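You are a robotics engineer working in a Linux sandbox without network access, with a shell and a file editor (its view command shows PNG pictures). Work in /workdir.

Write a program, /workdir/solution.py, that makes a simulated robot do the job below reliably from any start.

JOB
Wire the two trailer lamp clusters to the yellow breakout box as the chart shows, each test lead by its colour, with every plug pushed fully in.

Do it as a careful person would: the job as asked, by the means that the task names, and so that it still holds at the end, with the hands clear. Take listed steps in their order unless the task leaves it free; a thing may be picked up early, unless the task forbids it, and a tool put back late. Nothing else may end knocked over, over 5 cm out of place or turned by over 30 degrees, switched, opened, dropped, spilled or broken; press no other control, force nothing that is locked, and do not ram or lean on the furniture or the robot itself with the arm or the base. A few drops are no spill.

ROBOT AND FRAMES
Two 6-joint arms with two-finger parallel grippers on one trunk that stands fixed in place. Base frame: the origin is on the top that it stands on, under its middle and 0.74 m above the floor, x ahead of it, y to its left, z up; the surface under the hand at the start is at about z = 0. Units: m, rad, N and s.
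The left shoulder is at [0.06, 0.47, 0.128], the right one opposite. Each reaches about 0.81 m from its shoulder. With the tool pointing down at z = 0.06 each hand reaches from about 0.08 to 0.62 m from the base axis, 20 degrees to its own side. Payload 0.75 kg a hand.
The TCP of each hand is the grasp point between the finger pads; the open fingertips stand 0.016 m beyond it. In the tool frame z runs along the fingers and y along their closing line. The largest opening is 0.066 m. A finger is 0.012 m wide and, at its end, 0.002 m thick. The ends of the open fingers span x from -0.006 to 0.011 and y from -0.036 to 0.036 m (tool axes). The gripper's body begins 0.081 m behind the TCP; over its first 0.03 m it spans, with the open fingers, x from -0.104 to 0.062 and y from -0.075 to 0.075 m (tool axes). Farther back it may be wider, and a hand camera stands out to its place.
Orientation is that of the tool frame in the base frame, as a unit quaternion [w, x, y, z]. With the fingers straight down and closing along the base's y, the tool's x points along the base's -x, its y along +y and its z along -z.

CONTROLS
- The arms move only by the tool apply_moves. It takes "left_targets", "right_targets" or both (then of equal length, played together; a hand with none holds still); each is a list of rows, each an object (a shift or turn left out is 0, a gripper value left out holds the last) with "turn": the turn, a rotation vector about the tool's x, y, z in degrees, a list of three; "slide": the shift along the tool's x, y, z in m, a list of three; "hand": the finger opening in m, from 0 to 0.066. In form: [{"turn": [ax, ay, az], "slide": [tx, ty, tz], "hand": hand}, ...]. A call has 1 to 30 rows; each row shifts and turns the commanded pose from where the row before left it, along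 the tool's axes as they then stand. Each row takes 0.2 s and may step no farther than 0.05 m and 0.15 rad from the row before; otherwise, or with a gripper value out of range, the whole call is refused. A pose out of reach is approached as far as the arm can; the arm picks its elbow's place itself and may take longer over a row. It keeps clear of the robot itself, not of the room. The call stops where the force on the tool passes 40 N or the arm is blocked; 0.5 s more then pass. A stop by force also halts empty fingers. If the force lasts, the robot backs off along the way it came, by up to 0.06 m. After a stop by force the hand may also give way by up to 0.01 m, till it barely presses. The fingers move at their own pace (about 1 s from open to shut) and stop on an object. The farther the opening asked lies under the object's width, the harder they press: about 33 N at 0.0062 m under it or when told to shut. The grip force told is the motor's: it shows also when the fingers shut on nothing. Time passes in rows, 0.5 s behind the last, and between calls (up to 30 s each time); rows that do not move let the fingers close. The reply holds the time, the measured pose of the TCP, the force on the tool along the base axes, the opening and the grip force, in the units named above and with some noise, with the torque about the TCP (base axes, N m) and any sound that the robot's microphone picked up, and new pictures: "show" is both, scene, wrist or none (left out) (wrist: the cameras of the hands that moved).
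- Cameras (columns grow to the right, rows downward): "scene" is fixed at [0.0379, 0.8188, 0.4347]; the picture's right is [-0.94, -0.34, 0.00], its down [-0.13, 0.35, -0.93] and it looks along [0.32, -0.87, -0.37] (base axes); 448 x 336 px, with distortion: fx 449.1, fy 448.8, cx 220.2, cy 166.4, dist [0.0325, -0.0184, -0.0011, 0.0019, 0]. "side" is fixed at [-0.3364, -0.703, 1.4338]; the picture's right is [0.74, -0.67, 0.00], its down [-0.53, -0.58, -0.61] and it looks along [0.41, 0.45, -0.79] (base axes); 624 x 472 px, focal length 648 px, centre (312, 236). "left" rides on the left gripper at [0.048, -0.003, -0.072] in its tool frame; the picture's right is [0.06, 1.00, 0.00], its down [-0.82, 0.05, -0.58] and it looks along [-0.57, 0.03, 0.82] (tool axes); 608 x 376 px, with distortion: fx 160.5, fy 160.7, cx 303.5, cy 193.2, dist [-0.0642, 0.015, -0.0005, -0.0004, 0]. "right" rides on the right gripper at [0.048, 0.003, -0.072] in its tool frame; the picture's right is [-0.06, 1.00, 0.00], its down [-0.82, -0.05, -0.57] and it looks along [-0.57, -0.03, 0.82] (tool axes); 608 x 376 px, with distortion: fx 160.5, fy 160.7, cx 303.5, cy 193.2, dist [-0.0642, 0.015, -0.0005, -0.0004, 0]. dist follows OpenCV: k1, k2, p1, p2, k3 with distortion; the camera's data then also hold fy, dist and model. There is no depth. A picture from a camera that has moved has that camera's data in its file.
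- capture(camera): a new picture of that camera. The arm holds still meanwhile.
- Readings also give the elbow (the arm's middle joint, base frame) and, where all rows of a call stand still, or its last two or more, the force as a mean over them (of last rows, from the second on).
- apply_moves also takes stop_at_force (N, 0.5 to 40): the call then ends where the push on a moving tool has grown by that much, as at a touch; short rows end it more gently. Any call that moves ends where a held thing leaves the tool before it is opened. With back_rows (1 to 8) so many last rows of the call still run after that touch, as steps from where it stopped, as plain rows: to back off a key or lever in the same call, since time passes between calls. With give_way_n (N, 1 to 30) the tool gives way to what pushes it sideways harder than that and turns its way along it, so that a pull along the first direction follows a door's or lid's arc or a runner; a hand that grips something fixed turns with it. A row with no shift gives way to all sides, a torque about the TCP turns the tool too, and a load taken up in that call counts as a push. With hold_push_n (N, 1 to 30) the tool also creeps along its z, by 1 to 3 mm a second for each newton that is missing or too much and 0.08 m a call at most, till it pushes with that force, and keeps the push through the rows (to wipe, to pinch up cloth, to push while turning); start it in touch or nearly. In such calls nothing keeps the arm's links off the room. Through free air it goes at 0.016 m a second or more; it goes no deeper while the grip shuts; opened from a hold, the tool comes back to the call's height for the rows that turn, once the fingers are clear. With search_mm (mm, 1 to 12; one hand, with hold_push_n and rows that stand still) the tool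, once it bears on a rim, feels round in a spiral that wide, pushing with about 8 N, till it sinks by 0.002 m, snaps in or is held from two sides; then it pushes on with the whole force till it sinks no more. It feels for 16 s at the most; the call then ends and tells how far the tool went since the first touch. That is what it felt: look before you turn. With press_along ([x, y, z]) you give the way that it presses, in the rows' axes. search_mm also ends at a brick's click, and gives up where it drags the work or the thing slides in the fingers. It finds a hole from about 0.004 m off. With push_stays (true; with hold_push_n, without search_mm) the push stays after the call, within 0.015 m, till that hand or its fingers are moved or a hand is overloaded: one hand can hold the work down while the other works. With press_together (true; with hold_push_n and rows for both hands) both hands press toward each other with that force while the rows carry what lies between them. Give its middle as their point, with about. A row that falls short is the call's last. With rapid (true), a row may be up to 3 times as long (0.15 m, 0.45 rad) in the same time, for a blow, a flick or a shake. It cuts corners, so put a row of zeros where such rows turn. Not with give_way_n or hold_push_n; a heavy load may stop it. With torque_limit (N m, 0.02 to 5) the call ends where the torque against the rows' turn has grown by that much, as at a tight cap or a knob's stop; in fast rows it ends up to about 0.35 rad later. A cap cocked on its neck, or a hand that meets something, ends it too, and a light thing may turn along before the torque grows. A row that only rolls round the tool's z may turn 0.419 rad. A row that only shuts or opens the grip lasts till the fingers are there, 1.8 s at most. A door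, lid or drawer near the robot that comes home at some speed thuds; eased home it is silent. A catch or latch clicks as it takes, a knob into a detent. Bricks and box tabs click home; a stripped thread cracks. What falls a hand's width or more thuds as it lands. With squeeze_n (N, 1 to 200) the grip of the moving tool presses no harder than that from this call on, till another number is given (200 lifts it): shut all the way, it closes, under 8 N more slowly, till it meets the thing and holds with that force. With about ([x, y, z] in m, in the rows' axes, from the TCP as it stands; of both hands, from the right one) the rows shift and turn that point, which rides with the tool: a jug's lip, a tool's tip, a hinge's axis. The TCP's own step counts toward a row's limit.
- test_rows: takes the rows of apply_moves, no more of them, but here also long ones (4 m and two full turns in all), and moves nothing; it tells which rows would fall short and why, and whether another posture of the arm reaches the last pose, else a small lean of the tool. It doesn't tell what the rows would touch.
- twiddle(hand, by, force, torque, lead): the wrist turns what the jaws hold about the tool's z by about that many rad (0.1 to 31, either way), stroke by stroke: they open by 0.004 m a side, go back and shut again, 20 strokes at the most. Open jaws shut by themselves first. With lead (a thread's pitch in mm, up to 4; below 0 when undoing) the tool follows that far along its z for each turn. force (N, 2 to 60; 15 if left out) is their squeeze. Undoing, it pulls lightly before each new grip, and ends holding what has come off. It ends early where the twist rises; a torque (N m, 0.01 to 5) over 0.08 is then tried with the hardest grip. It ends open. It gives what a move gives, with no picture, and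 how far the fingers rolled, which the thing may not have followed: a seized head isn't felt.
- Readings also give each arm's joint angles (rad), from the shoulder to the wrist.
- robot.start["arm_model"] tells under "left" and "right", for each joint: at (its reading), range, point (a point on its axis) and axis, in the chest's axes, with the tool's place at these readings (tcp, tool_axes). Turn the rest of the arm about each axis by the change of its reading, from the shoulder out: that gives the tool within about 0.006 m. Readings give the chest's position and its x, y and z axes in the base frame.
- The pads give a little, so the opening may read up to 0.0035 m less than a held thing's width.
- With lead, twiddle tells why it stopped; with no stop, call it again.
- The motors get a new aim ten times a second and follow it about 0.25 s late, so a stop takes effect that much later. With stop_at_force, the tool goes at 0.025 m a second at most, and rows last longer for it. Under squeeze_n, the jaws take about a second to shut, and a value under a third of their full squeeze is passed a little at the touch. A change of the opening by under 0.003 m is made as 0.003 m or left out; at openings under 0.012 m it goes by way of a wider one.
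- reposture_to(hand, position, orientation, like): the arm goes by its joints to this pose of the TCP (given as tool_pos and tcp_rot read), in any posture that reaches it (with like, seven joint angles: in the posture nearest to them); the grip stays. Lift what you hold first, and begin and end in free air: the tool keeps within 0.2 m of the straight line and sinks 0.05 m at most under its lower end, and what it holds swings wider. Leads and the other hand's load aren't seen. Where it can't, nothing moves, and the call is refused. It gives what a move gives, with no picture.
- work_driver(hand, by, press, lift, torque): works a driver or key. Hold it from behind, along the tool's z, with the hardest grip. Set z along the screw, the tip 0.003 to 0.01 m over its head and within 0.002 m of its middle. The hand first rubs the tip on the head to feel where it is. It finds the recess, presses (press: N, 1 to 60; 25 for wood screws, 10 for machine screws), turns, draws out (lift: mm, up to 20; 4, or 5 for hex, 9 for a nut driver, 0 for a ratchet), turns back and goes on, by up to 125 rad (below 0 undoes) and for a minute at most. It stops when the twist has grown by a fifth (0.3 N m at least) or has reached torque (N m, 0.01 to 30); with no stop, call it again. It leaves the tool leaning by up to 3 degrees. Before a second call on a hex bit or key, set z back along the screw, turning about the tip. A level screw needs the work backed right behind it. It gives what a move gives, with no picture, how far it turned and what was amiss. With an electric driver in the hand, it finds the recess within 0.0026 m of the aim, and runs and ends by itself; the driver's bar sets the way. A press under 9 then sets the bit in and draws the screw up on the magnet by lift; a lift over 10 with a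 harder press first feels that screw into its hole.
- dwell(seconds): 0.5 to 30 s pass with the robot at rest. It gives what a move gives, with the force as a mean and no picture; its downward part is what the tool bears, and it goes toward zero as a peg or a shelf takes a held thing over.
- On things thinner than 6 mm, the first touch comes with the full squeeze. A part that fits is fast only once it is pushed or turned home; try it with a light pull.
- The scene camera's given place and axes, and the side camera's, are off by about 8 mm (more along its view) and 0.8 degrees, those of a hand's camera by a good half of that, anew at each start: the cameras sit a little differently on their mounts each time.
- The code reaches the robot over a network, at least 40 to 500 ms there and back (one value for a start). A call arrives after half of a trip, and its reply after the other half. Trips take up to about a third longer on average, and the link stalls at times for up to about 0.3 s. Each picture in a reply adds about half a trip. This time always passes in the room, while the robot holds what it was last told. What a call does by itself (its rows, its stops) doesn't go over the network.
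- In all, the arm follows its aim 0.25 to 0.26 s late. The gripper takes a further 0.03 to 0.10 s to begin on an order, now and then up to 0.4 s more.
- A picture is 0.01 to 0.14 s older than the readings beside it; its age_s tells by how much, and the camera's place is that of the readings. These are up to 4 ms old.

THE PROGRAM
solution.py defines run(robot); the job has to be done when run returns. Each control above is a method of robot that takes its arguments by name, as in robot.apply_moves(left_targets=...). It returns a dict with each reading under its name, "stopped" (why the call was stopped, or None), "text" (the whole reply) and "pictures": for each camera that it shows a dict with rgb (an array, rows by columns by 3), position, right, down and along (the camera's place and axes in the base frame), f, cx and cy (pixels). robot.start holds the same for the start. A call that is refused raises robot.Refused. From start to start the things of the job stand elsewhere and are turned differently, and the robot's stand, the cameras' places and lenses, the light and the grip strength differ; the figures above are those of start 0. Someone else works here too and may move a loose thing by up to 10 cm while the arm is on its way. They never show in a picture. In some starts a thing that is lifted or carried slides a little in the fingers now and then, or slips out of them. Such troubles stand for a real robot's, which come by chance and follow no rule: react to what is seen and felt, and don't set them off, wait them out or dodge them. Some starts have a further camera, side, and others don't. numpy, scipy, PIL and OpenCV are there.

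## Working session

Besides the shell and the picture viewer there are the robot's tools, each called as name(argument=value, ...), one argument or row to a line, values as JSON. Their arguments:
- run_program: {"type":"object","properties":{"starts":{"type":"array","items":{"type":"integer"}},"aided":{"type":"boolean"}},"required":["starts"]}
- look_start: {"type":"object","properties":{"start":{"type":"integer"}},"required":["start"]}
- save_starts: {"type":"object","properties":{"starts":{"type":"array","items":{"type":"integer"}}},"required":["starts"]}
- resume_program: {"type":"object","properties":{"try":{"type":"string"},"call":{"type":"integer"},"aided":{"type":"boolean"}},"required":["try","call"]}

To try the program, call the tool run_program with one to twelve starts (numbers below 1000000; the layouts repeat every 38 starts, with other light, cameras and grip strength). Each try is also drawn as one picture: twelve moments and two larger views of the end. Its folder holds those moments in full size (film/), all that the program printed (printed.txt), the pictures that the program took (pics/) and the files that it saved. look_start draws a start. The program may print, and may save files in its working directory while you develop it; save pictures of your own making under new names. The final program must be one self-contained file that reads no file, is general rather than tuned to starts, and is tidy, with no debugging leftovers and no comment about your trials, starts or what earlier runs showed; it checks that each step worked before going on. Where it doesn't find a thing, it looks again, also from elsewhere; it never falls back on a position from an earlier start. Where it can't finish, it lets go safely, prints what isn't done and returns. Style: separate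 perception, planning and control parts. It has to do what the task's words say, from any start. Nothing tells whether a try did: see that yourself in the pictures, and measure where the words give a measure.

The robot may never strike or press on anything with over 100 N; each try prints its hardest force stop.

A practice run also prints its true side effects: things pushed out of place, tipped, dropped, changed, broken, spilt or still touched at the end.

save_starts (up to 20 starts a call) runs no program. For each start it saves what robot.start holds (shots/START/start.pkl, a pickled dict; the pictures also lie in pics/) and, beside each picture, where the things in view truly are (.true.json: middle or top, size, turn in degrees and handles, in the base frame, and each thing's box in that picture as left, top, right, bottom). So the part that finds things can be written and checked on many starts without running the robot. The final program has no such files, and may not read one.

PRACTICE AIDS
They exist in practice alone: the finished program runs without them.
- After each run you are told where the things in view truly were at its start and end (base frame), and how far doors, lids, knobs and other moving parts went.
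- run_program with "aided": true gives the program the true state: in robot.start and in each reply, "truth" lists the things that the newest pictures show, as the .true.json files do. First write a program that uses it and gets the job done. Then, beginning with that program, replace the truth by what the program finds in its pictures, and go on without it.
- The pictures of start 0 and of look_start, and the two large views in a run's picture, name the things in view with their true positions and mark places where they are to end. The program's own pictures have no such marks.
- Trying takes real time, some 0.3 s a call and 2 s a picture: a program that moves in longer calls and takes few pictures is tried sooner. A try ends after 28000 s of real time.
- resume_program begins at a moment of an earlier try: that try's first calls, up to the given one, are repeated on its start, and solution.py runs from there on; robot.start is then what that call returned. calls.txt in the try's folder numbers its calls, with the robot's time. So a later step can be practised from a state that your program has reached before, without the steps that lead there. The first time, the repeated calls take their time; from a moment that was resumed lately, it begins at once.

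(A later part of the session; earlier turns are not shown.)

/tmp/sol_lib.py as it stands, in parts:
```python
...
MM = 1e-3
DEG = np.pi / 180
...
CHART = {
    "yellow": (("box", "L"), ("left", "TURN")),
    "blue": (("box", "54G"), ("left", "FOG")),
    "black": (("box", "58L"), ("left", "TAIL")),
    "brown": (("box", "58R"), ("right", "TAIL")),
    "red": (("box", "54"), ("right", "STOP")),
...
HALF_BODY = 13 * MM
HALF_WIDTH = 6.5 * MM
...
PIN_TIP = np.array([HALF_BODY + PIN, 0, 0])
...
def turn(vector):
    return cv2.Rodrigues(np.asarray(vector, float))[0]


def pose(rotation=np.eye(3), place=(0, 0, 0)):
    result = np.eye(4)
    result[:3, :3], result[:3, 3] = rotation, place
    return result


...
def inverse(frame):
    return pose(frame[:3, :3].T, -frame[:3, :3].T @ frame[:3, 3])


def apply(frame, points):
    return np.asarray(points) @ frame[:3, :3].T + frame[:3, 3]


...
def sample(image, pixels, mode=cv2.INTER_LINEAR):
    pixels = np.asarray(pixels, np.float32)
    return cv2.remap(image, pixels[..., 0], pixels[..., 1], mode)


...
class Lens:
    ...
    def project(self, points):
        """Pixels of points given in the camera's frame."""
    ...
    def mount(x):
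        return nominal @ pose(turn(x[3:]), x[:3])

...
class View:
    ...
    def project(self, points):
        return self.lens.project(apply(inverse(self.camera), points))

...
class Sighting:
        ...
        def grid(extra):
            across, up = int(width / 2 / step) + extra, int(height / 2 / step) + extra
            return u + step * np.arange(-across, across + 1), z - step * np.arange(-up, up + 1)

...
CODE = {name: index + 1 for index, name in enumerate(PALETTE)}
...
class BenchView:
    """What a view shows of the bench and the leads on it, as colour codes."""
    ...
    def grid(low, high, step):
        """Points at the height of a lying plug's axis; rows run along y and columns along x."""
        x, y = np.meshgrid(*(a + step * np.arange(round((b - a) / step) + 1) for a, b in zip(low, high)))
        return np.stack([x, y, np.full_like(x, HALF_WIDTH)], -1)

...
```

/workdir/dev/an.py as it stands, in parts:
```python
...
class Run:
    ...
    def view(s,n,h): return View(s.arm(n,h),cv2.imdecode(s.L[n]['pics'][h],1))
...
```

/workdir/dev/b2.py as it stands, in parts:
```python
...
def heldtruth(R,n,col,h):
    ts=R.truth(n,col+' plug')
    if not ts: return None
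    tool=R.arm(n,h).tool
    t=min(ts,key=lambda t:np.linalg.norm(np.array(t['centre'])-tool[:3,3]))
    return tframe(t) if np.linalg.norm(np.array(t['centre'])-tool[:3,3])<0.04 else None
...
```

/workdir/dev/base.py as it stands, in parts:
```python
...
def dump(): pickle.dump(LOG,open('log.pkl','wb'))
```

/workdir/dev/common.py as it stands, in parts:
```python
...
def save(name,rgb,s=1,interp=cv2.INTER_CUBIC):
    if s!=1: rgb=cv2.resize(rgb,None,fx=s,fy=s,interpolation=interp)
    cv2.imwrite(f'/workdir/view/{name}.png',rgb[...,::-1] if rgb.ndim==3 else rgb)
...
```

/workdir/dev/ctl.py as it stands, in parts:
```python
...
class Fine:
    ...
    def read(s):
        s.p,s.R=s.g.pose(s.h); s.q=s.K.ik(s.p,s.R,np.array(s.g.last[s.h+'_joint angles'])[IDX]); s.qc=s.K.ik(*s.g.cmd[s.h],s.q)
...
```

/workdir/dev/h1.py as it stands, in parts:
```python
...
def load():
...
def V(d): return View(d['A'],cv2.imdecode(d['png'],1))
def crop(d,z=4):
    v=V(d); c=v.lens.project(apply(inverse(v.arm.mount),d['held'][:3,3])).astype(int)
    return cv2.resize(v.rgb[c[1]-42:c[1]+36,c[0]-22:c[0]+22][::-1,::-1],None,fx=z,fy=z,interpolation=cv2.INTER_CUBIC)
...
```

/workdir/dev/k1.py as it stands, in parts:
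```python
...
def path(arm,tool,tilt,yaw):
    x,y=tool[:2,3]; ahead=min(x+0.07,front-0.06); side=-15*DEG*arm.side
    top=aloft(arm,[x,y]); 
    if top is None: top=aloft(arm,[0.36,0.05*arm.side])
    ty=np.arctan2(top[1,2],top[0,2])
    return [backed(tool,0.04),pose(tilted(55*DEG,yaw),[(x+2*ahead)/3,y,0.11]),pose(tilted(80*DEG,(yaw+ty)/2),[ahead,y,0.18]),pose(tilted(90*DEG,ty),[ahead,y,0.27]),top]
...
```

```bash
cd /workdir/dev; cat > h3.py <<'EOF'
from h2 import *
D=load(); out=pickle.load(open('h2.pkl','rb')); M=pickle.load(open('masks.pkl','rb'))
def pic(d,m,z=4):
    v=V(d); c=v.lens.project(apply(inverse(v.arm.mount),d['held'][:3,3])).astype(int)
    im=crop(d,z); x=d['x']; g=d['held']@pose(turn([0,-x[2]*DEG,0]),[x[0]*MM,0,x[1]*MM])
    for cor,colr in (([13,0,6.5],(0,255,0)),([-13,0,6.5],(255,255,0)),([-13,0,-6.5],(0,255,255)),([27,0,0],(255,0,0))):
        p=v.lens.project(apply(inverse(v.arm.mount)@g,np.array(cor)*MM)); q=((c+[21.5,35.5]-p)*z).astype(int); cv2.circle(im,tuple(map(int,q)),2,colr,-1)
    mm=cv2.resize(cv2.imdecode(m,0)[c[1]-42:c[1]+36,c[0]-22:c[0]+22][::-1,::-1],None,fx=1,fy=1,interpolation=cv2.INTER_NEAREST)
    im[-78:,:44]=mm[...,None]*255
    return tag(im,'%s %.0f %s'%('%.0f'%d['t'][2] if d['t'] is not None else '-',x[2],''.join('01'[int(u)] for u in d['u'])))
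for d,(x,u) in zip(D,out): d['x'],d['u']=x,u
if __name__=='__main__':
    sel=[i for i,d in enumerate(D) if d['t'] is not None and abs(d['x'][2]-d['t'][2]-BI)>4] if (BI:=float(sys.argv[1]))<9 else [i for i,d in enumerate(D) if d['t'] is None and (abs(d['x'][2])>6 or not all(d['u']))]
    print(len(sel)); sel=[sel[int(k)] for k in np.linspace(0,len(sel)-1,min(24,len(sel)))]
    save('a',grid([pic(D[i],M[i]) for i in sel],8))
EOF
python h3.py 2
```

```text
33
```

View /workdir/view/a.png

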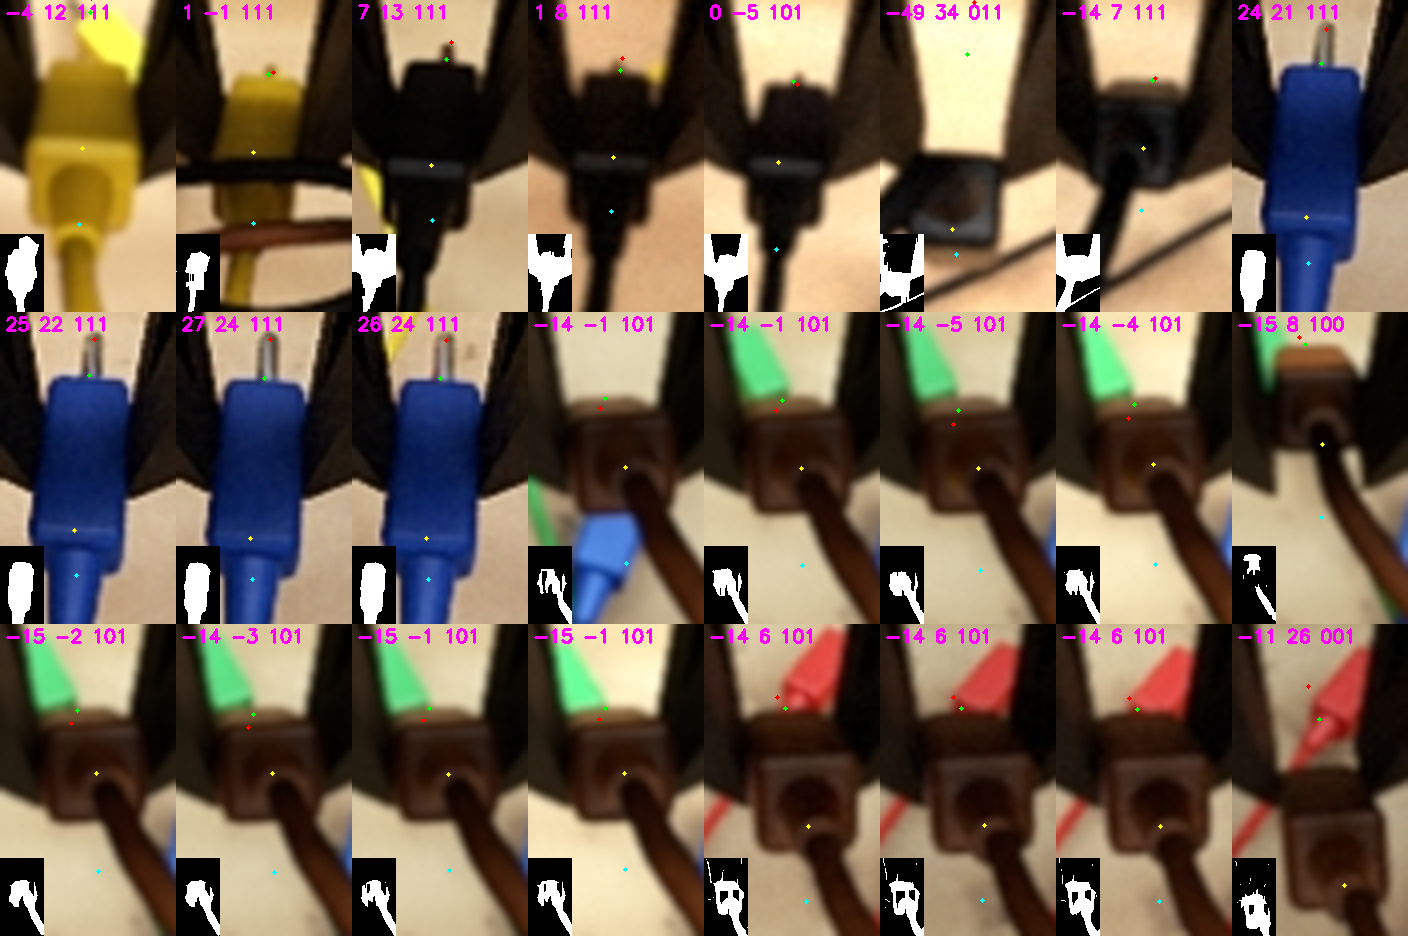

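```bash
cd /workdir/dev; cat > h2.py <<'EOF'
from h1 import *
EDGE_STEPS = np.arange(-11, 11.01, 0.1) * MM
def across_edge(view, held, corner, strips):
    edge = apply(held, corner)
    ray = (edge - view.arm.mount[:3, 3]) * [1, 0, 1]
    outward = np.sign(corner[2]) * np.cross(ray, held[:3, 1]) / np.linalg.norm(ray)
    points = edge + EDGE_STEPS[:, None] * outward + np.array(strips)[:, None, None] * MM * held[:3, 1]
    return outward, view.lens.project(apply(inverse(view.arm.mount), points))
def outline_step(profile, own):
    share = np.convolve(own, np.ones(25) / 25)
    drop = share[:len(own)] - share[24:]
    index = 25 + np.argmax(drop[25:-25])
    if drop[index] < 0.5:
        return None
    for _ in range(2):
        window = profile[max(index - 18, 0):index + 19]
        inside, outside = window[:6].mean(0), window[-6:].mean(0)
        share = np.clip((window - outside) @ (inside - outside) / (np.sum((inside - outside) ** 2) + 1), 0, 1)
        index = min(max(index - 18, 0) + round(share.sum() - 0.5), len(EDGE_STEPS) - 1)
    return index
def ridge_step(profile, own):
    light = np.log(profile.mean(1) + 8)
    over_top, over_rear = light[12:-12] - light[24:], light[12:-12] - light[:-24]
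    ridge = np.minimum(over_top + 0.3 * over_rear, 4 * over_rear + 0.05) * (abs(EDGE_STEPS[12:-12]) < WIN * MM)
    return 12 + ridge.argmax() if ridge.max() > 0.08 else None
def measure(view, colour, held, codes):
    mask=np.isin(codes,[CODE[colour]]+[CODE['black']]*(colour in DARK)).astype(np.uint8)
    mask=cv2.morphologyEx(mask, cv2.MORPH_CLOSE, np.ones((7, 1)))
    half = np.array([HALF_BODY, 0, HALF_WIDTH]) - [0.2 * MM, 0, 0.2 * MM]
    edges = ((half, FS, outline_step, 0.15), (-half, (-5.2, -4.6, 4.6, 5.2), outline_step, 0.4),
             (half * [-1, 1, 1] - RO*np.array([0,0,1])*MM, (-4, -3, -2, -1, 0, 1, 2, 3, 4), ridge_step, 0.2))
    x = np.zeros(3); used=[]; hist=[]
    for n in (2,2,3,3):
        guess = held @ pose(turn([0, -x[2], 0]), [x[0], 0, x[1]])
        rows, values = list(np.diag([1 / 5, 1 / ZP, 1 / (1000 * 10 * DEG)])), [0.0, 0.0, 0.0]; used=[]
        for corner, strips, find, spread in edges[:n]:
            outward, pixels = across_edge(view, guess, corner, strips)
            index = find(sample(view.image, pixels).mean(0), sample(mask, pixels, cv2.INTER_NEAREST).mean(0))
            used.append(index is not None)
            if index is not None:
                swing = guess[:3, :3] @ [-corner[2], 0, corner[0]]
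                rows.append(outward @ np.c_[held[:3, [0, 2]], swing] / spread)
                values.append(EDGE_STEPS[index] / spread + rows[-1] @ x)
        x,res = np.linalg.lstsq(np.array(rows), np.array(values), rcond=None)[:2]; hist.append(x[2]/DEG)
    return x/[MM,MM,DEG], used, hist[1], (res[0]**.5/MM if len(res) else 0)
RO=0.2; WIN=3; DARK=('brown',); ZP=2; FS=(-4,-3,3,4)
exec(os.environ.get('X',''))
if __name__=='__main__':
    D=load()
    if not os.path.exists('codes.pkl'):
        pickle.dump([cv2.imencode('.png',BenchView(V(d), []).all_codes)[1] for d in D],open('codes.pkl','wb'))
    M=pickle.load(open('codes.pkl','rb')); out=[]
    for d,m in zip(D,M):
        x,u,p2,res=measure(V(d),d['colour'],d['held'],cv2.imdecode(m,0)); d['x'],d['u'],d['p2'],d['res']=x,u,p2,res; out.append((x,u))
    pickle.dump(out,open('h2.pkl','wb'))
    for col in CHART:
        ds=[d for d in D if d['colour']==col]; print(col,len(ds),np.mean([d['u'] for d in ds],0).round(2).tolist(),end=' ')
        ds=[d for d in ds if d['t'] is not None and all(d['u'])]
        if ds: print(np.percentile([d['x'][2]-d['t'][2] for d in ds],[0,2,10,50,90,98,100]),np.percentile([d['p2']-d['t'][2] for d in ds],[2,10,50,90,98]),np.percentile([d['res'] for d in ds],[50,90,98]))
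        else: print(np.percentile([d['x'][2] for d in D if d['colour']==col],[0,2,10,50,90,98,100]))
    for d in sorted([d for d in D if d['t'] is not None and (d['t'][2]<-8 or abs(d['x'][2]-d['t'][2])>4 or not all(d['u']))],key=lambda d:d['t'][2]): print(d['colour'][:3],'%.0f:%.0f r%.1f'%(d['t'][2],d['x'][2],d['res']),''.join('01'[int(u)] for u in d['u']),end=' | ')
EOF
time python h2.py
```

```text
yellow 100 [0.99, 0.97, 0.98] [-3.   0.4  0.9  1.6  2.2  2.6  2.8] [-4.2 -2.9 -1.3  0.5  1.1] [0.9 1.6 2. ]
blue 124 [0.98, 0.98, 0.96] [-3.9 -3.5  0.1  1.1  2.   2.7  3.3] [-16.2  -6.   -2.9   0.    3.5] [1.4 2.4 4. ]
black 135 [0.98, 0.87, 0.96] [-8.7 -3.7 -1.4  0.5  1.6  2.6 13.7] [-11.3  -8.2  -3.3  -0.9  -0.1] [1.3 2.4 4.2]
brown 157 [0.97, 0.8, 0.95] [-0.4  0.1  0.5  1.1  1.8  2.   2.1] [-6.7 -5.1 -2.6 -0.8  1.5] [1.5 2.3 3.2]
red 97 [1.0, 0.98, 1.0] [0.4 0.4 0.6 1.3 1.9 2.1 2.2] [-5.4 -4.3 -1.9 -0.3  0.1] [1.1 1.8 2.1]
green 116 [0.97, 0.88, 1.0] [-28.6  -7.8  -2.6   2.2  11.   14.3  19.2]
bla -49:11 r1.4 011 | bla -49:-35 r5.1 111 | bro -20:-8 r1.5 100 | bro -20:-3 r1.6 101 | bro -15:13 r1.7 101 | bro -15:-2 r0.8 101 | bro -15:-25 r4.3 101 | bro -15:-3 r0.9 101 | bro -15:-1 r0.8 101 | bro -15:-3 r1.0 101 | bro -14:-4 r1.0 101 | bro -14:-13 r1.4 101 | bro -14:-12 r1.3 101 | bro -14:-1 r0.9 101 | bro -14:-13 r1.4 101 | bro -14:-1 r1.0 101 | bro -14:-12 r1.3 101 | bro -14:-1 r1.1 101 | bro -14:-5 r1.5 101 | bla -14:-15 r1.7 110 | bro -14:-4 r1.4 101 | bro -14:-3 r1.1 101 | bro -11:-0 r0.1 001 | bro -11:-26 r3.4 101 | bro -10:-8 r1.7 111 | bro -9:-8 r1.8 111 | bla -9:-8 r0.9 101 | bla -9:-8 r1.4 111 | bla -9:-9 r1.0 101 | bla -9:-8 r0.9 101 | bro -9:-7 r1.6 111 | bro -9:-7 r1.6 111 | bro -9:-7 r1.9 111 | bro -8:-8 r1.9 111 | bro -8:-8 r1.7 111 | bro -7:-6 r0.6 101 | bro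 -7:-6 r0.6 101 | yel -4:-2 r0.2 011 | bro -1:1 r0.5 011 | yel -0:2 r0.2 101 | bla -0:0 r0.2 101 | bla 0:-6 r1.0 101 | bro 0:1 r0.4 101 | bla 0:-0 r0.2 101 | bla 0:-6 r3.8 111 | bla 0:1 r0.2 101 | bla 1:-1 r1.0 011 | bla 1:-8 r1.0 111 | yel 1:-14 r3.0 110 | yel 1:1 r0.6 101 | yel 1:-14 r3.0 110 | red 1:1 r1.1 101 | bla 1:5 r0.5 011 | bla 1:0 r0.4 101 | bla 1:-12 r1.7 110 | bla 1:1 r0.1 101 | blu 1:1 r0.9 101 | yel 1:2 r0.7 101 | bla 2:-13 r1.4 110 | red 2:1 r0.6 101 | bla 7:-5 r0.9 110 | bla 8:7 r0.7 101 | bla 20:-1 r0.3 100 | bla 22:-2 r0.3 100 | blu 26:7 r1.1 110 | blu 27:7 r1.1 110 | 
real	1m54.187s
user	1m40.488s
sys	0m6.811s
```

```bash
cd /workdir/dev; python - <<'EOF'
s=open('h2.py').read()
a=s.index('def measure'); b=s.index('RO=0.2')
s=s[:a]+'''def measure(view, colour, held, codes):
    mask=np.isin(codes,[CODE[colour]]+[CODE['black']]*(colour in DARK)).astype(np.uint8)
    mask=cv2.morphologyEx(mask, cv2.MORPH_CLOSE, np.ones((7, 1)))
    half = np.array([HALF_BODY, 0, HALF_WIDTH]) - [0.2 * MM, 0, 0.2 * MM]
    edges = ((half, FS, outline_step, 0.15), (-half, RS, outline_step, 0.4),
             (half * [-1, 1, 1] - RO*np.array([0,0,1])*MM, [range(-4,5)], ridge_step, 0.2))
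    x = np.zeros(3); used=[]; hist=[]
    for n in (3,3,3):
        guess = held @ pose(turn([0, -x[2], 0]), [x[0], 0, x[1]])
        rows, values = list(np.diag([1 / 5, 1 / ZP, 1 / (1000 * 10 * DEG)])), [0.0, 0.0, 0.0]; used=[]
        for corner, groups, find, spread in edges[:n]:
            found=[]
            for strips in groups:
                outward, pixels = across_edge(view, guess, corner, strips)
                found.append(find(sample(view.image, pixels).mean(0), sample(mask, pixels, cv2.INTER_NEAREST).mean(0)))
            found=[f for f in found if f is not None]
            index=None if not found else min(found) if max(found)-min(found)>15 else round(np.mean(found))
            used.append(index is not None)
            if index is not None:
                swing = guess[:3, :3] @ [-corner[2], 0, corner[0]]
                rows.append(outward @ np.c_[held[:3, [0, 2]], swing] / spread)
                values.append(EDGE_STEPS[index] / spread + rows[-1] @ x)
        x,res = np.linalg.lstsq(np.array(rows), np.array(values), rcond=None)[:2]; hist.append(x[2]/DEG)
    return x/[MM,MM,DEG], used, hist[1], (res[0]**.5/MM if len(res) else 0)
'''+s[b:]
s=s.replace("WIN=3;","WIN=8.5;").replace("FS=(-4,-3,3,4)","FS=[(-4,-3),(3,4)]; RS=[(-5.2,-4.6),(4.6,5.2)]")
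s=s.replace("(abs(EDGE_STEPS[12:-12]) < WIN * MM)","(np.convolve(own, np.ones(25) / 25, 'valid') > 0.6)")
open('h2.py','w').write(s)
EOF
time python h2.py
```

```text
yellow 100 [1.0, 1.0, 1.0] [-2.8 -1.8  0.8  1.7  2.4  2.7  2.7] [-0.6  0.8  1.7  2.3  2.7] [0.9 1.7 3.5]
blue 124 [0.98, 0.99, 0.98] [-3.9 -3.7  0.   1.2  2.   2.9  3.3] [-3.8  0.1  1.   1.9  3.2] [1.4 2.6 4.1]
black 135 [0.98, 0.99, 1.0] [-3.  -2.3 -0.8  0.8  4.6 13.7 21.7] [-2.5 -0.9  0.7  2.6 11.2] [ 1.5  7.2 10.7]
brown 157 [1.0, 0.99, 0.99] [-6.9 -0.3  0.5  1.1  7.6 34.4 48.2] [-0.7  0.4  1.1  2.3 26.9] [ 1.6  4.7 23.5]
red 97 [1.0, 1.0, 1.0] [0.1 0.3 0.7 1.4 2.  2.5 5.4] [0.4 0.6 1.4 1.9 2.4] [1.1 1.9 2.2]
green 116 [0.98, 0.99, 0.99] [-16.6 -10.2  -2.3   2.2  11.   13.   15.2]
bla -49:29 r3.1 011 | bla -49:31 r3.2 011 | bro -20:-17 r2.4 111 | bro -20:-17 r2.3 111 | bro -15:-6 r13.3 111 | bro -15:19 r24.5 111 | bro -15:1 r9.5 111 | bro -15:21 r21.0 111 | bro -15:17 r21.8 111 | bro -15:14 r22.8 111 | bro -14:14 r23.5 111 | bro -14:-13 r1.7 111 | bro -14:-12 r1.7 111 | bro -14:-1 r9.8 111 | bro -14:-13 r1.7 111 | bro -14:34 r23.5 111 | bro -14:-12 r1.6 111 | bro -14:-76 r8.8 110 | bro -14:16 r17.8 111 | bla -14:8 r11.8 111 | bro -14:-60 r6.5 110 | bro -14:22 r26.7 111 | bro -11:-10 r4.5 111 | bro -11:-10 r4.6 111 | bro -10:-8 r2.2 111 | bro -9:-8 r1.7 111 | bla -9:-7 r2.0 111 | bla -9:-8 r1.3 111 | bla -9:-8 r2.1 111 | bla -9:-8 r2.2 111 | bro -9:-7 r1.4 111 | bro -9:-8 r1.4 111 | bro -9:-7 r1.9 111 | bro -8:-8 r1.5 111 | bro -8:-8 r1.3 111 | bro -7:-6 r0.6 101 | bro -1:10 r12.5 111 | bro -1:8 r2.4 111 | red -0:5 r5.4 111 | bla 0:4 r6.5 111 | bla 0:4 r5.3 111 | bla 0:7 r7.2 111 | bla 0:0 r0.2 101 | bla 1:6 r6.2 111 | bla 1:8 r8.1 111 | bro 1:-6 r3.2 111 | bla 1:4 r0.4 011 | bla 1:15 r15.6 111 | bla 2:6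 r8.6 111 | bla 7:13 r5.3 111 | bla 15:28 r8.0 111 | bla 19:31 r7.7 111 | bla 20:30 r8.3 111 | bla 22:39 r9.4 111 | 
real	0m10.837s
user	0m10.065s
sys	0m0.242s
```

```bash
cd /workdir/dev; python - <<'EOF'
s=open('h2.py').read()
s=s.replace("index=None if not found else min(found) if max(found)-min(found)>15 else round(np.mean(found))","index=next(iter(found),None)")
s=s.replace("FS=[(-4,-3),(3,4)]; RS=[(-5.2,-4.6),(4.6,5.2)]","FS=[(-4,-3,3,4)]; RS=[(-5.2,-4.6,4.6,5.2),(-5.2,-4.6),(4.6,5.2)]")
s+='''
    print()
    for col in CHART:
        ds=[d for d in D if d['colour']==col and (d['t'] is None or abs(d['t'][2])<6)]; print(col,len(ds),'rejected',sum(not(d['u'][0] and d['u'][2]) or d['res']>4.5 for d in ds),end='; ')
'''
open('h2.py','w').write(s)
EOF
python h2.py; X="DARK=()" python h2.py | tail -2;  X="FS=[(-2.5,-1.2,0,1.2,2.5)]" python h2.py | tail -2
```

```text
yellow 100 [0.99, 1.0, 1.0] [-3.  -1.8  0.8  1.6  2.3  2.7  2.8] [-0.5  0.8  1.7  2.2  2.6] [0.9 1.8 3.5]
blue 124 [0.98, 0.99, 0.98] [-3.9 -3.6 -0.1  1.1  1.9  2.5  3.3] [-3.7  0.1  1.   1.8  3. ] [1.4 2.5 4.1]
black 135 [0.97, 1.0, 1.0] [-2.8 -2.4 -1.2  0.7  2.1 11.2 21.8] [-2.3 -1.   0.7  1.7  7.9] [1.4 3.2 9.3]
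brown 157 [0.97, 0.99, 0.99] [-5.2 -0.1  0.5  1.1  2.3 17.6 27.4] [ 0.   0.5  1.1  2.2 19.2] [1.6 3.5 8.7]
red 97 [1.0, 1.0, 1.0] [-2.3  0.   0.6  1.4  1.9  2.2  2.4] [-3.6  0.6  1.4  1.8  2. ] [1.1 1.9 2.1]
green 116 [0.97, 0.99, 0.99] [-16.8 -13.9  -3.1   2.2  10.8  14.4  16. ]
bla -49:29 r3.1 011 | bla -49:33 r3.4 011 | bro -20:-25 r8.3 111 | bro -20:15 r4.5 010 | bro -15:1 r9.2 111 | bro -15:3 r6.9 111 | bro -15:1 r9.1 111 | bro -15:3 r6.1 111 | bro -15:3 r6.4 111 | bro -15:3 r6.5 111 | bro -14:-2 r7.3 111 | bro -14:-13 r1.7 111 | bro -14:-12 r1.7 111 | bro -14:-7 r3.5 111 | bro -14:-12 r1.6 111 | bro -14:-7 r3.2 111 | bro -14:-12 r1.6 111 | bro -14:-2 r3.2 111 | bro -14:12 r2.9 110 | bla -14:8 r11.9 111 | bro -14:14 r15.8 111 | bro -14:-2 r5.6 111 | bro -11:6 r2.1 011 | bro -11:-10 r4.5 111 | bro -10:-8 r1.8 111 | bro -9:-8 r1.8 111 | bla -9:-7 r2.0 111 | bla -9:-8 r1.5 111 | bla -9:-9 r2.4 111 | bla -9:-7 r2.0 111 | bro -9:-8 r1.5 111 | bro -9:-7 r1.7 111 | bro -9:-7 r1.9 111 | bro -8:-8 r1.9 111 | bro -8:-8 r1.7 111 | bro -7:-6 r0.6 101 | yel -4:-2 r0.2 011 | bro -1:1 r0.5 011 | bla 0:5 r7.1 111 | bla 1:25 r3.0 011 | bla 1:4 r0.4 011 | bla 1:12 r13.7 111 | bla 7:12 r4.4 111 | bla 15:27 r8.1 111 | bla 22:39 r9.3 111 | 
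yellow 99 rejected 3; blue 115 rejected 4; black 107 rejected 7; brown 121 rejected 7; red 97 rejected 0; green 116 rejected 10; bla -49:29 r3.1 011 | bla -49:33 r3.4 011 | bro -20:8 r2.5 110 | bro -20:-30 r6.3 011 | bro -15:35 r4.4 110 | bro -15:3 r6.9 111 | bro -15:30 r3.9 110 | bro -15:12 r1.4 011 | bro -15:22 r3.0 011 | bro -15:3 r6.5 111 | bro -14:-2 r7.3 111 | bro -14:-14 r1.6 111 | bro -14:-4 r5.5 111 | bro -14:-16 r3.0 011 | bro -14:8 r11.6 111 | bro -14:-7 r3.2 111 | bro -14:-2 r4.6 111 | bro -14:-2 r3.2 111 | bro -14:11 r2.6 010 | bla -14:8 r11.9 111 | bro -14:14 r16.2 111 | bro -14:-2 r5.6 111 | bro -11:68 r9.0 011 | bro -11:-10 r4.4 111 | bro -10:-8 r1.8 111 | bro -9:-8 r1.8 111 | bla -9:-7 r2.0 111 | bla -9:-8 r1.5 111 | bla -9:-9 r2.4 111 | bla -9:-7 r2.0 111 | bro -9:-8 r1.5 111 | bro -9:-7 r1.7 111 | bro -9:-7 r1.9 111 | bro -8:-8 r1.9 111 | bro -8:-8 r1.7 111 | bro -7:-6 r0.6 101 | yel -4:-2 r0.2 011 | bro -1:1 r0.5 011 | bla 0:5 r7.1 111 | bla 1:25 r3.0 011 | bla 1:4 r0.4 011 | bla 1:12 r13.7 111 | bla 7:12 r4.4 111 | bla 15:27 r8.1 111 | bla 22:39 r9.3 111 | 
yellow 99 rejected 3; blue 115 rejected 4; black 107 rejected 7; brown 121 rejected 10; red 97 rejected 0; green 116 rejected 10; bla -49:29 r3.1 011 | bla -49:33 r3.4 011 | bro -20:-26 r8.2 111 | bro -20:24 r4.6 110 | bro -15:3 r8.7 111 | bro -15:2 r7.1 111 | bro -15:3 r8.8 111 | bro -15:0 r6.9 111 | bro -15:0 r7.1 111 | bro -15:4 r12.3 111 | bro -14:-1 r6.9 111 | bro -14:-12 r1.7 111 | bro -14:-12 r1.7 111 | bro -14:-7 r3.3 111 | bro -14:-12 r1.5 111 | bro -14:-7 r3.0 111 | bro -14:-12 r1.6 111 | bro -14:-1 r3.2 111 | bro -14:12 r2.8 110 | bla -14:8 r11.7 111 | bro -14:14 r15.7 111 | bro -14:-3 r4.7 111 | bro -11:-9 r4.4 111 | bro -11:-10 r4.4 111 | bro -10:-8 r1.8 111 | bro -9:-8 r1.8 111 | bla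 -9:-7 r2.0 111 | bla -9:-8 r1.5 111 | bla -9:-8 r2.1 111 | bla -9:-7 r2.0 111 | bro -9:-7 r1.5 111 | bro -9:-7 r1.7 111 | bro -9:-8 r2.1 111 | bro -8:-7 r1.9 111 | bro -8:-8 r1.7 111 | bro -7:-5 r0.6 101 | yel -4:12 r4.8 111 | yel -0:4 r0.6 111 | yel -0:4 r1.0 111 | bla 0:5 r5.1 111 | yel 0:4 r0.9 111 | bla 1:8 r8.7 111 | yel 1:5 r0.6 111 | yel 1:5 r0.8 111 | bla 1:12 r13.4 111 | bla 7:12 r4.3 111 | bla 15:27 r8.0 111 | bla 22:39 r9.4 111 | 
yellow 99 rejected 3; blue 115 rejected 4; black 107 rejected 4; brown 121 rejected 6; red 97 rejected 0; green 116 rejected 8; 
```

```bash
cd /workdir/dev; cat b14.py | head -40; cat b2.py | head -30; python -c "
import pickle
D=pickle.load(open('holds.pkl','rb')); print({k:(v if k not in('png','arm','tool','held','true') else '..') for k,v in D[700].items()})"
```

```text
from b2 import *
for name in sys.argv[1:]:
    R=Run(name); print(name)
    for (n,t,w) in R.notes('aim'):
        st=R.step(n); s=''
        for k in range(n,min(n+7,len(R.L))):
            f=heldtruth(R,k,st[1],st[2])
            if f is None: continue
            if abs(wrap(heading(f)))>1.5:
                t_=min(R.truth(k,st[1]+' plug'),key=lambda t:np.linalg.norm(np.array(t['centre'])-f[:3,3]))
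                f=tframe(dict(t_,yaw=t_['yaw']+180,tilt=t_['tilt']))
            U=R.scene(n).units[st[3][0]]; mouth=U.frame@pose(place=U.sockets[st[3][1]])
            e=apply(inverse(mouth)@f,PIN_TIP)/MM
            s+=' (%.1f %.1f %.1f|p%.0f y%.0f)'%(*e,np.arcsin(f[2,0])/DEG,wrap(heading(f)-heading(mouth))/DEG)
        print(n,st[1][:3],st[2][0],st[3][1].ljust(4),s)
from an import *
def tframe(t):
    # body frame from truth
    yaw=(t['yaw']+90)*DEG; p=(t['tilt']-90)*DEG
    Rm=turn([0,0,yaw])@turn([0,-p,0]); c=np.array(t['centre'])
    return pose(Rm,c-Rm[:,0]*MM)
def heldtruth(R,n,col,h):
    ts=R.truth(n,col+' plug')
    if not ts: return None
    tool=R.arm(n,h).tool
    t=min(ts,key=lambda t:np.linalg.norm(np.array(t['centre'])-tool[:3,3]))
    return tframe(t) if np.linalg.norm(np.array(t['centre'])-tool[:3,3])<0.04 else None
if __name__=='__main__':
  for name in sys.argv[1:]:
    R=Run(name); seats={}
    for n,t,w in R.notes('push'):
        st=R.step(n)
        if w[-1]=='SNAP':
            f=heldtruth(R,n+2,st[1],st[2])
            if f is not None: seats[st[3]]=f
    aims=R.notes('aim'); pushes=R.notes('push')
    for (n,t,w) in aims:
        st=R.step(n); p=[x for x in pushes if x[0]>n]
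        if st[3] not in seats or not p: continue
        seat=seats[st[3]]; mouth=seat@pose(place=[HALF_BODY,0,0]); s=''
        f0=heldtruth(R,n,st[1],st[2])
        if f0 is None: continue
        held=inverse(R.arm(n,st[2]).tool)@f0
        for k in range(n-1,n+5):
            f=heldtruth(R,k,st[1],st[2])
{'run': '038_start36', 'n': 958, 'colour': 'blue', 'hand': 'left', 'png': '..', 'reply': {'stopped': None, 'time_s': 1485.6, 'left_tool_pos': [0.3054, 0.214, 0.0939], 'left_tcp_rot': [0.023, -0.014, 0.999, 0.02], 'left_force': [-8.5, 7.9, -2.5], 'left_torque': [-0.17, -0.26, -0.06], 'left_gripper_width': 0.0118, 'left_finger_force': 32.3, 'left_joint angles': [0.841, 0.08, 0.0, 1.936, -0.066, 1.126, 0.897], 'left_elbow': [0.116, 0.4081, 0.422], 'right_tool_pos': [0.2312, -0.397, 0.2509], 'right_tcp_rot': [0.029, -0.025, 0.999, -0.019], 'right_force': [-0.3, 0.4, 0.0], 'right_torque': [0.01, 0.02, -0.01], 'right_gripper_width': 0.0654, 'right_finger_force': 0.1, 'right_joint angles': [0.464, -0.595, 0.0, 2.032, -0.058, 1.67, 0.407], 'right_elbow': [-0.046, -0.5229, 0.4101], "left joints allow a turn about the tool's z of": [3.84, -2.094], 'chest position': [-0.0001, -0.0002, 0.128], 'chest axes': [[1.0, 0.0, 0.0], [0.0, 1.0, 0.0], [0.0, 0.0, 1.0]]}, 'cal': (array([[ 0.05408622, -0.81573271, -0.5758948 ,  0.04756085],
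       [ 0.99853427,  0.04302917,  0.03283003, -0.00457526],
       [-0.00200025, -0.57682634,  0.81686435, -0.07329304],
       [ 0.        ,  0.        ,  0.        ,  1.        ]]), array([-0.01005236, -0.00531974,  0.01500878,  0.00791244, -0.04051689,
       -0.02824934, -0.00197837,  0.00064172, -0.00145221,  0.00807231,
       -0.00368514,  0.00502382,  0.00049346, -0.00242871,  0.01148709])), 'held': '..', 'true': '..', 'tool': '..', 'old': array([1.8977431 , 1.40874584]), 'out': 'MISS', 'truth': [{'name': 'blue plug', 'centre': [0.333, -0.061, 0.01], 'size': [0.013, 0.013, 0.052], 'yaw': 30.0, 'tilt': 77, 'foot_top_z': [-0.003, 0.023]}, {'name': 'blue plug', 'centre': [0.307, 0.209, 0.074], 'size': [0.013, 0.013, 0.052], 'yaw': -90.0, 'tilt': 61, 'foot_top_z': [0.055, 0.092]}], 'arm': '..'}
```

```bash
cd /workdir/dev; cat > h4.py <<'EOF'
# true tip height error at the aim, with the old and the new hold estimate
from h2 import *
D=load(); M=pickle.load(open('codes.pkl','rb'))
if not os.path.exists('h4.pkl'):
    E={}; R=None; cur=None
    for i,d in enumerate(D):
        if d['t'] is None or d['old'] is None: continue
        if cur!=d['run']: cur=d['run']; R=Run(cur)
        nxt=[x for x in R.N if x[0]>=d['n'] and x[2][0] in('aim','hold','MISHAP')]
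        if len(nxt)<2 or nxt[1][2][0]!='aim': continue
        n=nxt[1][0]; f=heldtruth(R,n,d['colour'],d['hand']); 
        if f is None: continue
        near=[x for x in R.N if x[0]<=n and x[2][0]=='near'][-1]; loc=[x for x in R.N if x[0]<=n and x[2][0]=='locate'][-1]
        tool=R.arm(n,d['hand']).tool
        if f[:3,0]@(tool@d['held'])[:3,0]<0.5: continue
        E[i]=(tool,f,near[2][2][2]+loc[2][2][2])
    pickle.dump(E,open('h4.pkl','wb'))
E=pickle.load(open('h4.pkl','rb')); rows=[]
for i,(tool,f,dz) in E.items():
    d=D[i]; x,u,_,res=measure(V(d),d['colour'],d['held'],cv2.imdecode(M[i],0))
    if not(u[0] and u[2]) or res>4: continue
    true=apply(f,PIN_TIP)/MM+[0,0,dz]
    old=apply(tool@d['held']@pose(place=[d['old'][0]*MM,0,d['old'][1]*MM]),PIN_TIP)/MM
    new=apply(tool@d['held']@pose(turn([0,-x[2]*DEG,0]),[x[0]*MM,0,x[1]*MM]),PIN_TIP)/MM
    rows.append((d['t'][2],(true-old)[2],(true-new)[2],(true-old)[0],(true-new)[0],x[2],list(CHART).index(d['colour'])))
r=np.array(rows); np.set_printoptions(precision=2)
for lo,hi in((-30,-4),(-4,3),(3,8),(8,30)):
    s=r[(r[:,0]>lo)&(r[:,0]<=hi)]; print(lo,hi,len(s),'z old',np.percentile(s[:,1],[5,25,50,75,95]),'new',np.percentile(s[:,2],[5,25,50,75,95]),'x',np.median(s[:,3:5],0),s[:,3:5].std(0),'p',np.median(s[:,5]-s[:,0]).round(1))
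s=r[abs(r[:,0]-0.5)<3]
for k,c in enumerate(CHART):
    q=s[s[:,6]==k]
    if len(q): print(c,q[:,1:3].mean(0),q[:,1:3].std(0),end=' | ')
EOF
python h4.py; echo; X="RO=-0.1" python h4.py;echo;  X="RO=0.2;FS=[(-2.5,-1.2,0,1.2,2.5)]" python h4.py; echo;  X="RO=0.5" python h4.py
```

```text
-30 -4 23 z old [-4.46 -3.73 -2.84 -2.26  0.14] new [-4.14  0.96  1.71  1.97  2.74] x [ 2.61 -3.35] [5.36 7.52] p 1.7
-4 3 347 z old [-0.53  0.22  0.7   1.2   1.91] new [0.07 0.62 1.04 1.53 2.24] x [-1.45 -3.07] [4.15 4.15] p 1.2
3 8 38 z old [-0.05  0.5   1.    1.49  2.24] new [-0.48  0.32  0.83  1.25  1.94] x [ 0.8  -1.47] [4.97 5.49] p 0.8
8 30 16 z old [1.93 2.55 3.65 7.37 8.39] new [0.09 0.75 1.26 1.57 2.17] x [4.92 1.85] [3.73 1.62] p -1.7
yellow [0.2  0.91] [0.81 0.65] | blue [0.92 1.14] [0.7 0.7] | black [1.07 1.42] [0.65 0.67] | brown [0.54 0.8 ] [0.67 0.72] | red [0.82 1.1 ] [0.68 0.73] | 
-30 -4 22 z old [-4.49 -3.77 -2.87 -2.37  0.26] new [-4.57  0.71  1.78  2.2   3.03] x [ 2.56 -3.97] [5.45 7.83] p 2.3
-4 3 347 z old [-0.53  0.22  0.7   1.2   1.91] new [-0.03  0.54  0.99  1.45  2.23] x [-1.45 -3.36] [4.15 4.17] p 2.0
3 8 38 z old [-0.05  0.5   1.    1.49  2.24] new [-0.58  0.2   0.71  1.23  1.78] x [ 0.8 -1.7] [4.97 5.46] p 1.5
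8 30 15 z old [1.91 2.52 3.53 7.47 8.42] new [0.18 0.68 1.19 1.46 2.07] x [5.07 1.58] [3.8  1.54] p -1.2
yellow [0.2  0.83] [0.81 0.67] | blue [0.92 1.06] [0.7  0.71] | black [1.07 1.35] [0.65 0.71] | brown [0.54 0.76] [0.67 0.71] | red [0.82 1.04] [0.68 0.74] | 
-30 -4 23 z old [-4.46 -3.73 -2.84 -2.26  0.14] new [-4.07  0.76  1.53  1.89  2.31] x [ 2.61 -3.21] [5.36 7.43] p 1.8
-4 3 349 z old [-0.53  0.21  0.7   1.2   1.92] new [-0.97  0.02  0.49  1.08  1.8 ] x [-1.45 -2.85] [4.16 4.14] p 1.7
3 8 38 z old [-0.05  0.5   1.    1.49  2.24] new [-0.62 -0.13  0.45  1.05  1.8 ] x [ 0.8  -1.52] [4.97 5.41] p 1.1
8 30 16 z old [1.93 2.55 3.65 7.37 8.39] new [-0.12  0.54  1.01  1.43  1.8 ] x [4.92 1.94] [3.73 1.58] p -1.5
yellow [ 0.2 -0.1] [0.81 0.87] | blue [0.92 0.7 ] [0.7  0.72] | black [1.09 0.96] [0.66 0.65] | brown [0.53 0.31] [0.67 0.76] | red [0.82 0.59] [0.68 0.75] | 
-30 -4 24 z old [-4.43 -3.68 -2.87 -2.27  0.02] new [-3.62  0.81  1.53  1.87  2.59] x [ 2.62 -2.47] [5.33 7.76] p 1.0
-4 3 349 z old [-0.53  0.21  0.7   1.2   1.92] new [0.15 0.67 1.09 1.58 2.3 ] x [-1.46 -2.64] [4.16 4.16] p 0.4
3 8 38 z old [-0.05  0.5   1.    1.49  2.24] new [-0.41  0.48  0.87  1.38  2.04] x [ 0.8  -1.18] [4.97 5.37] p 0.0
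8 30 17 z old [1.94 2.58 3.78 7.28 8.37] new [0.25 0.82 1.32 1.69 2.26] x [4.76 2.06] [3.62 1.71] p -2.4
yellow [0.2  0.96] [0.81 0.64] | blue [0.92 1.17] [0.7  0.69] | black [1.11 1.49] [0.74 0.73] | brown [0.54 0.85] [0.67 0.71] | red [0.82 1.16] [0.68 0.72] | 
```

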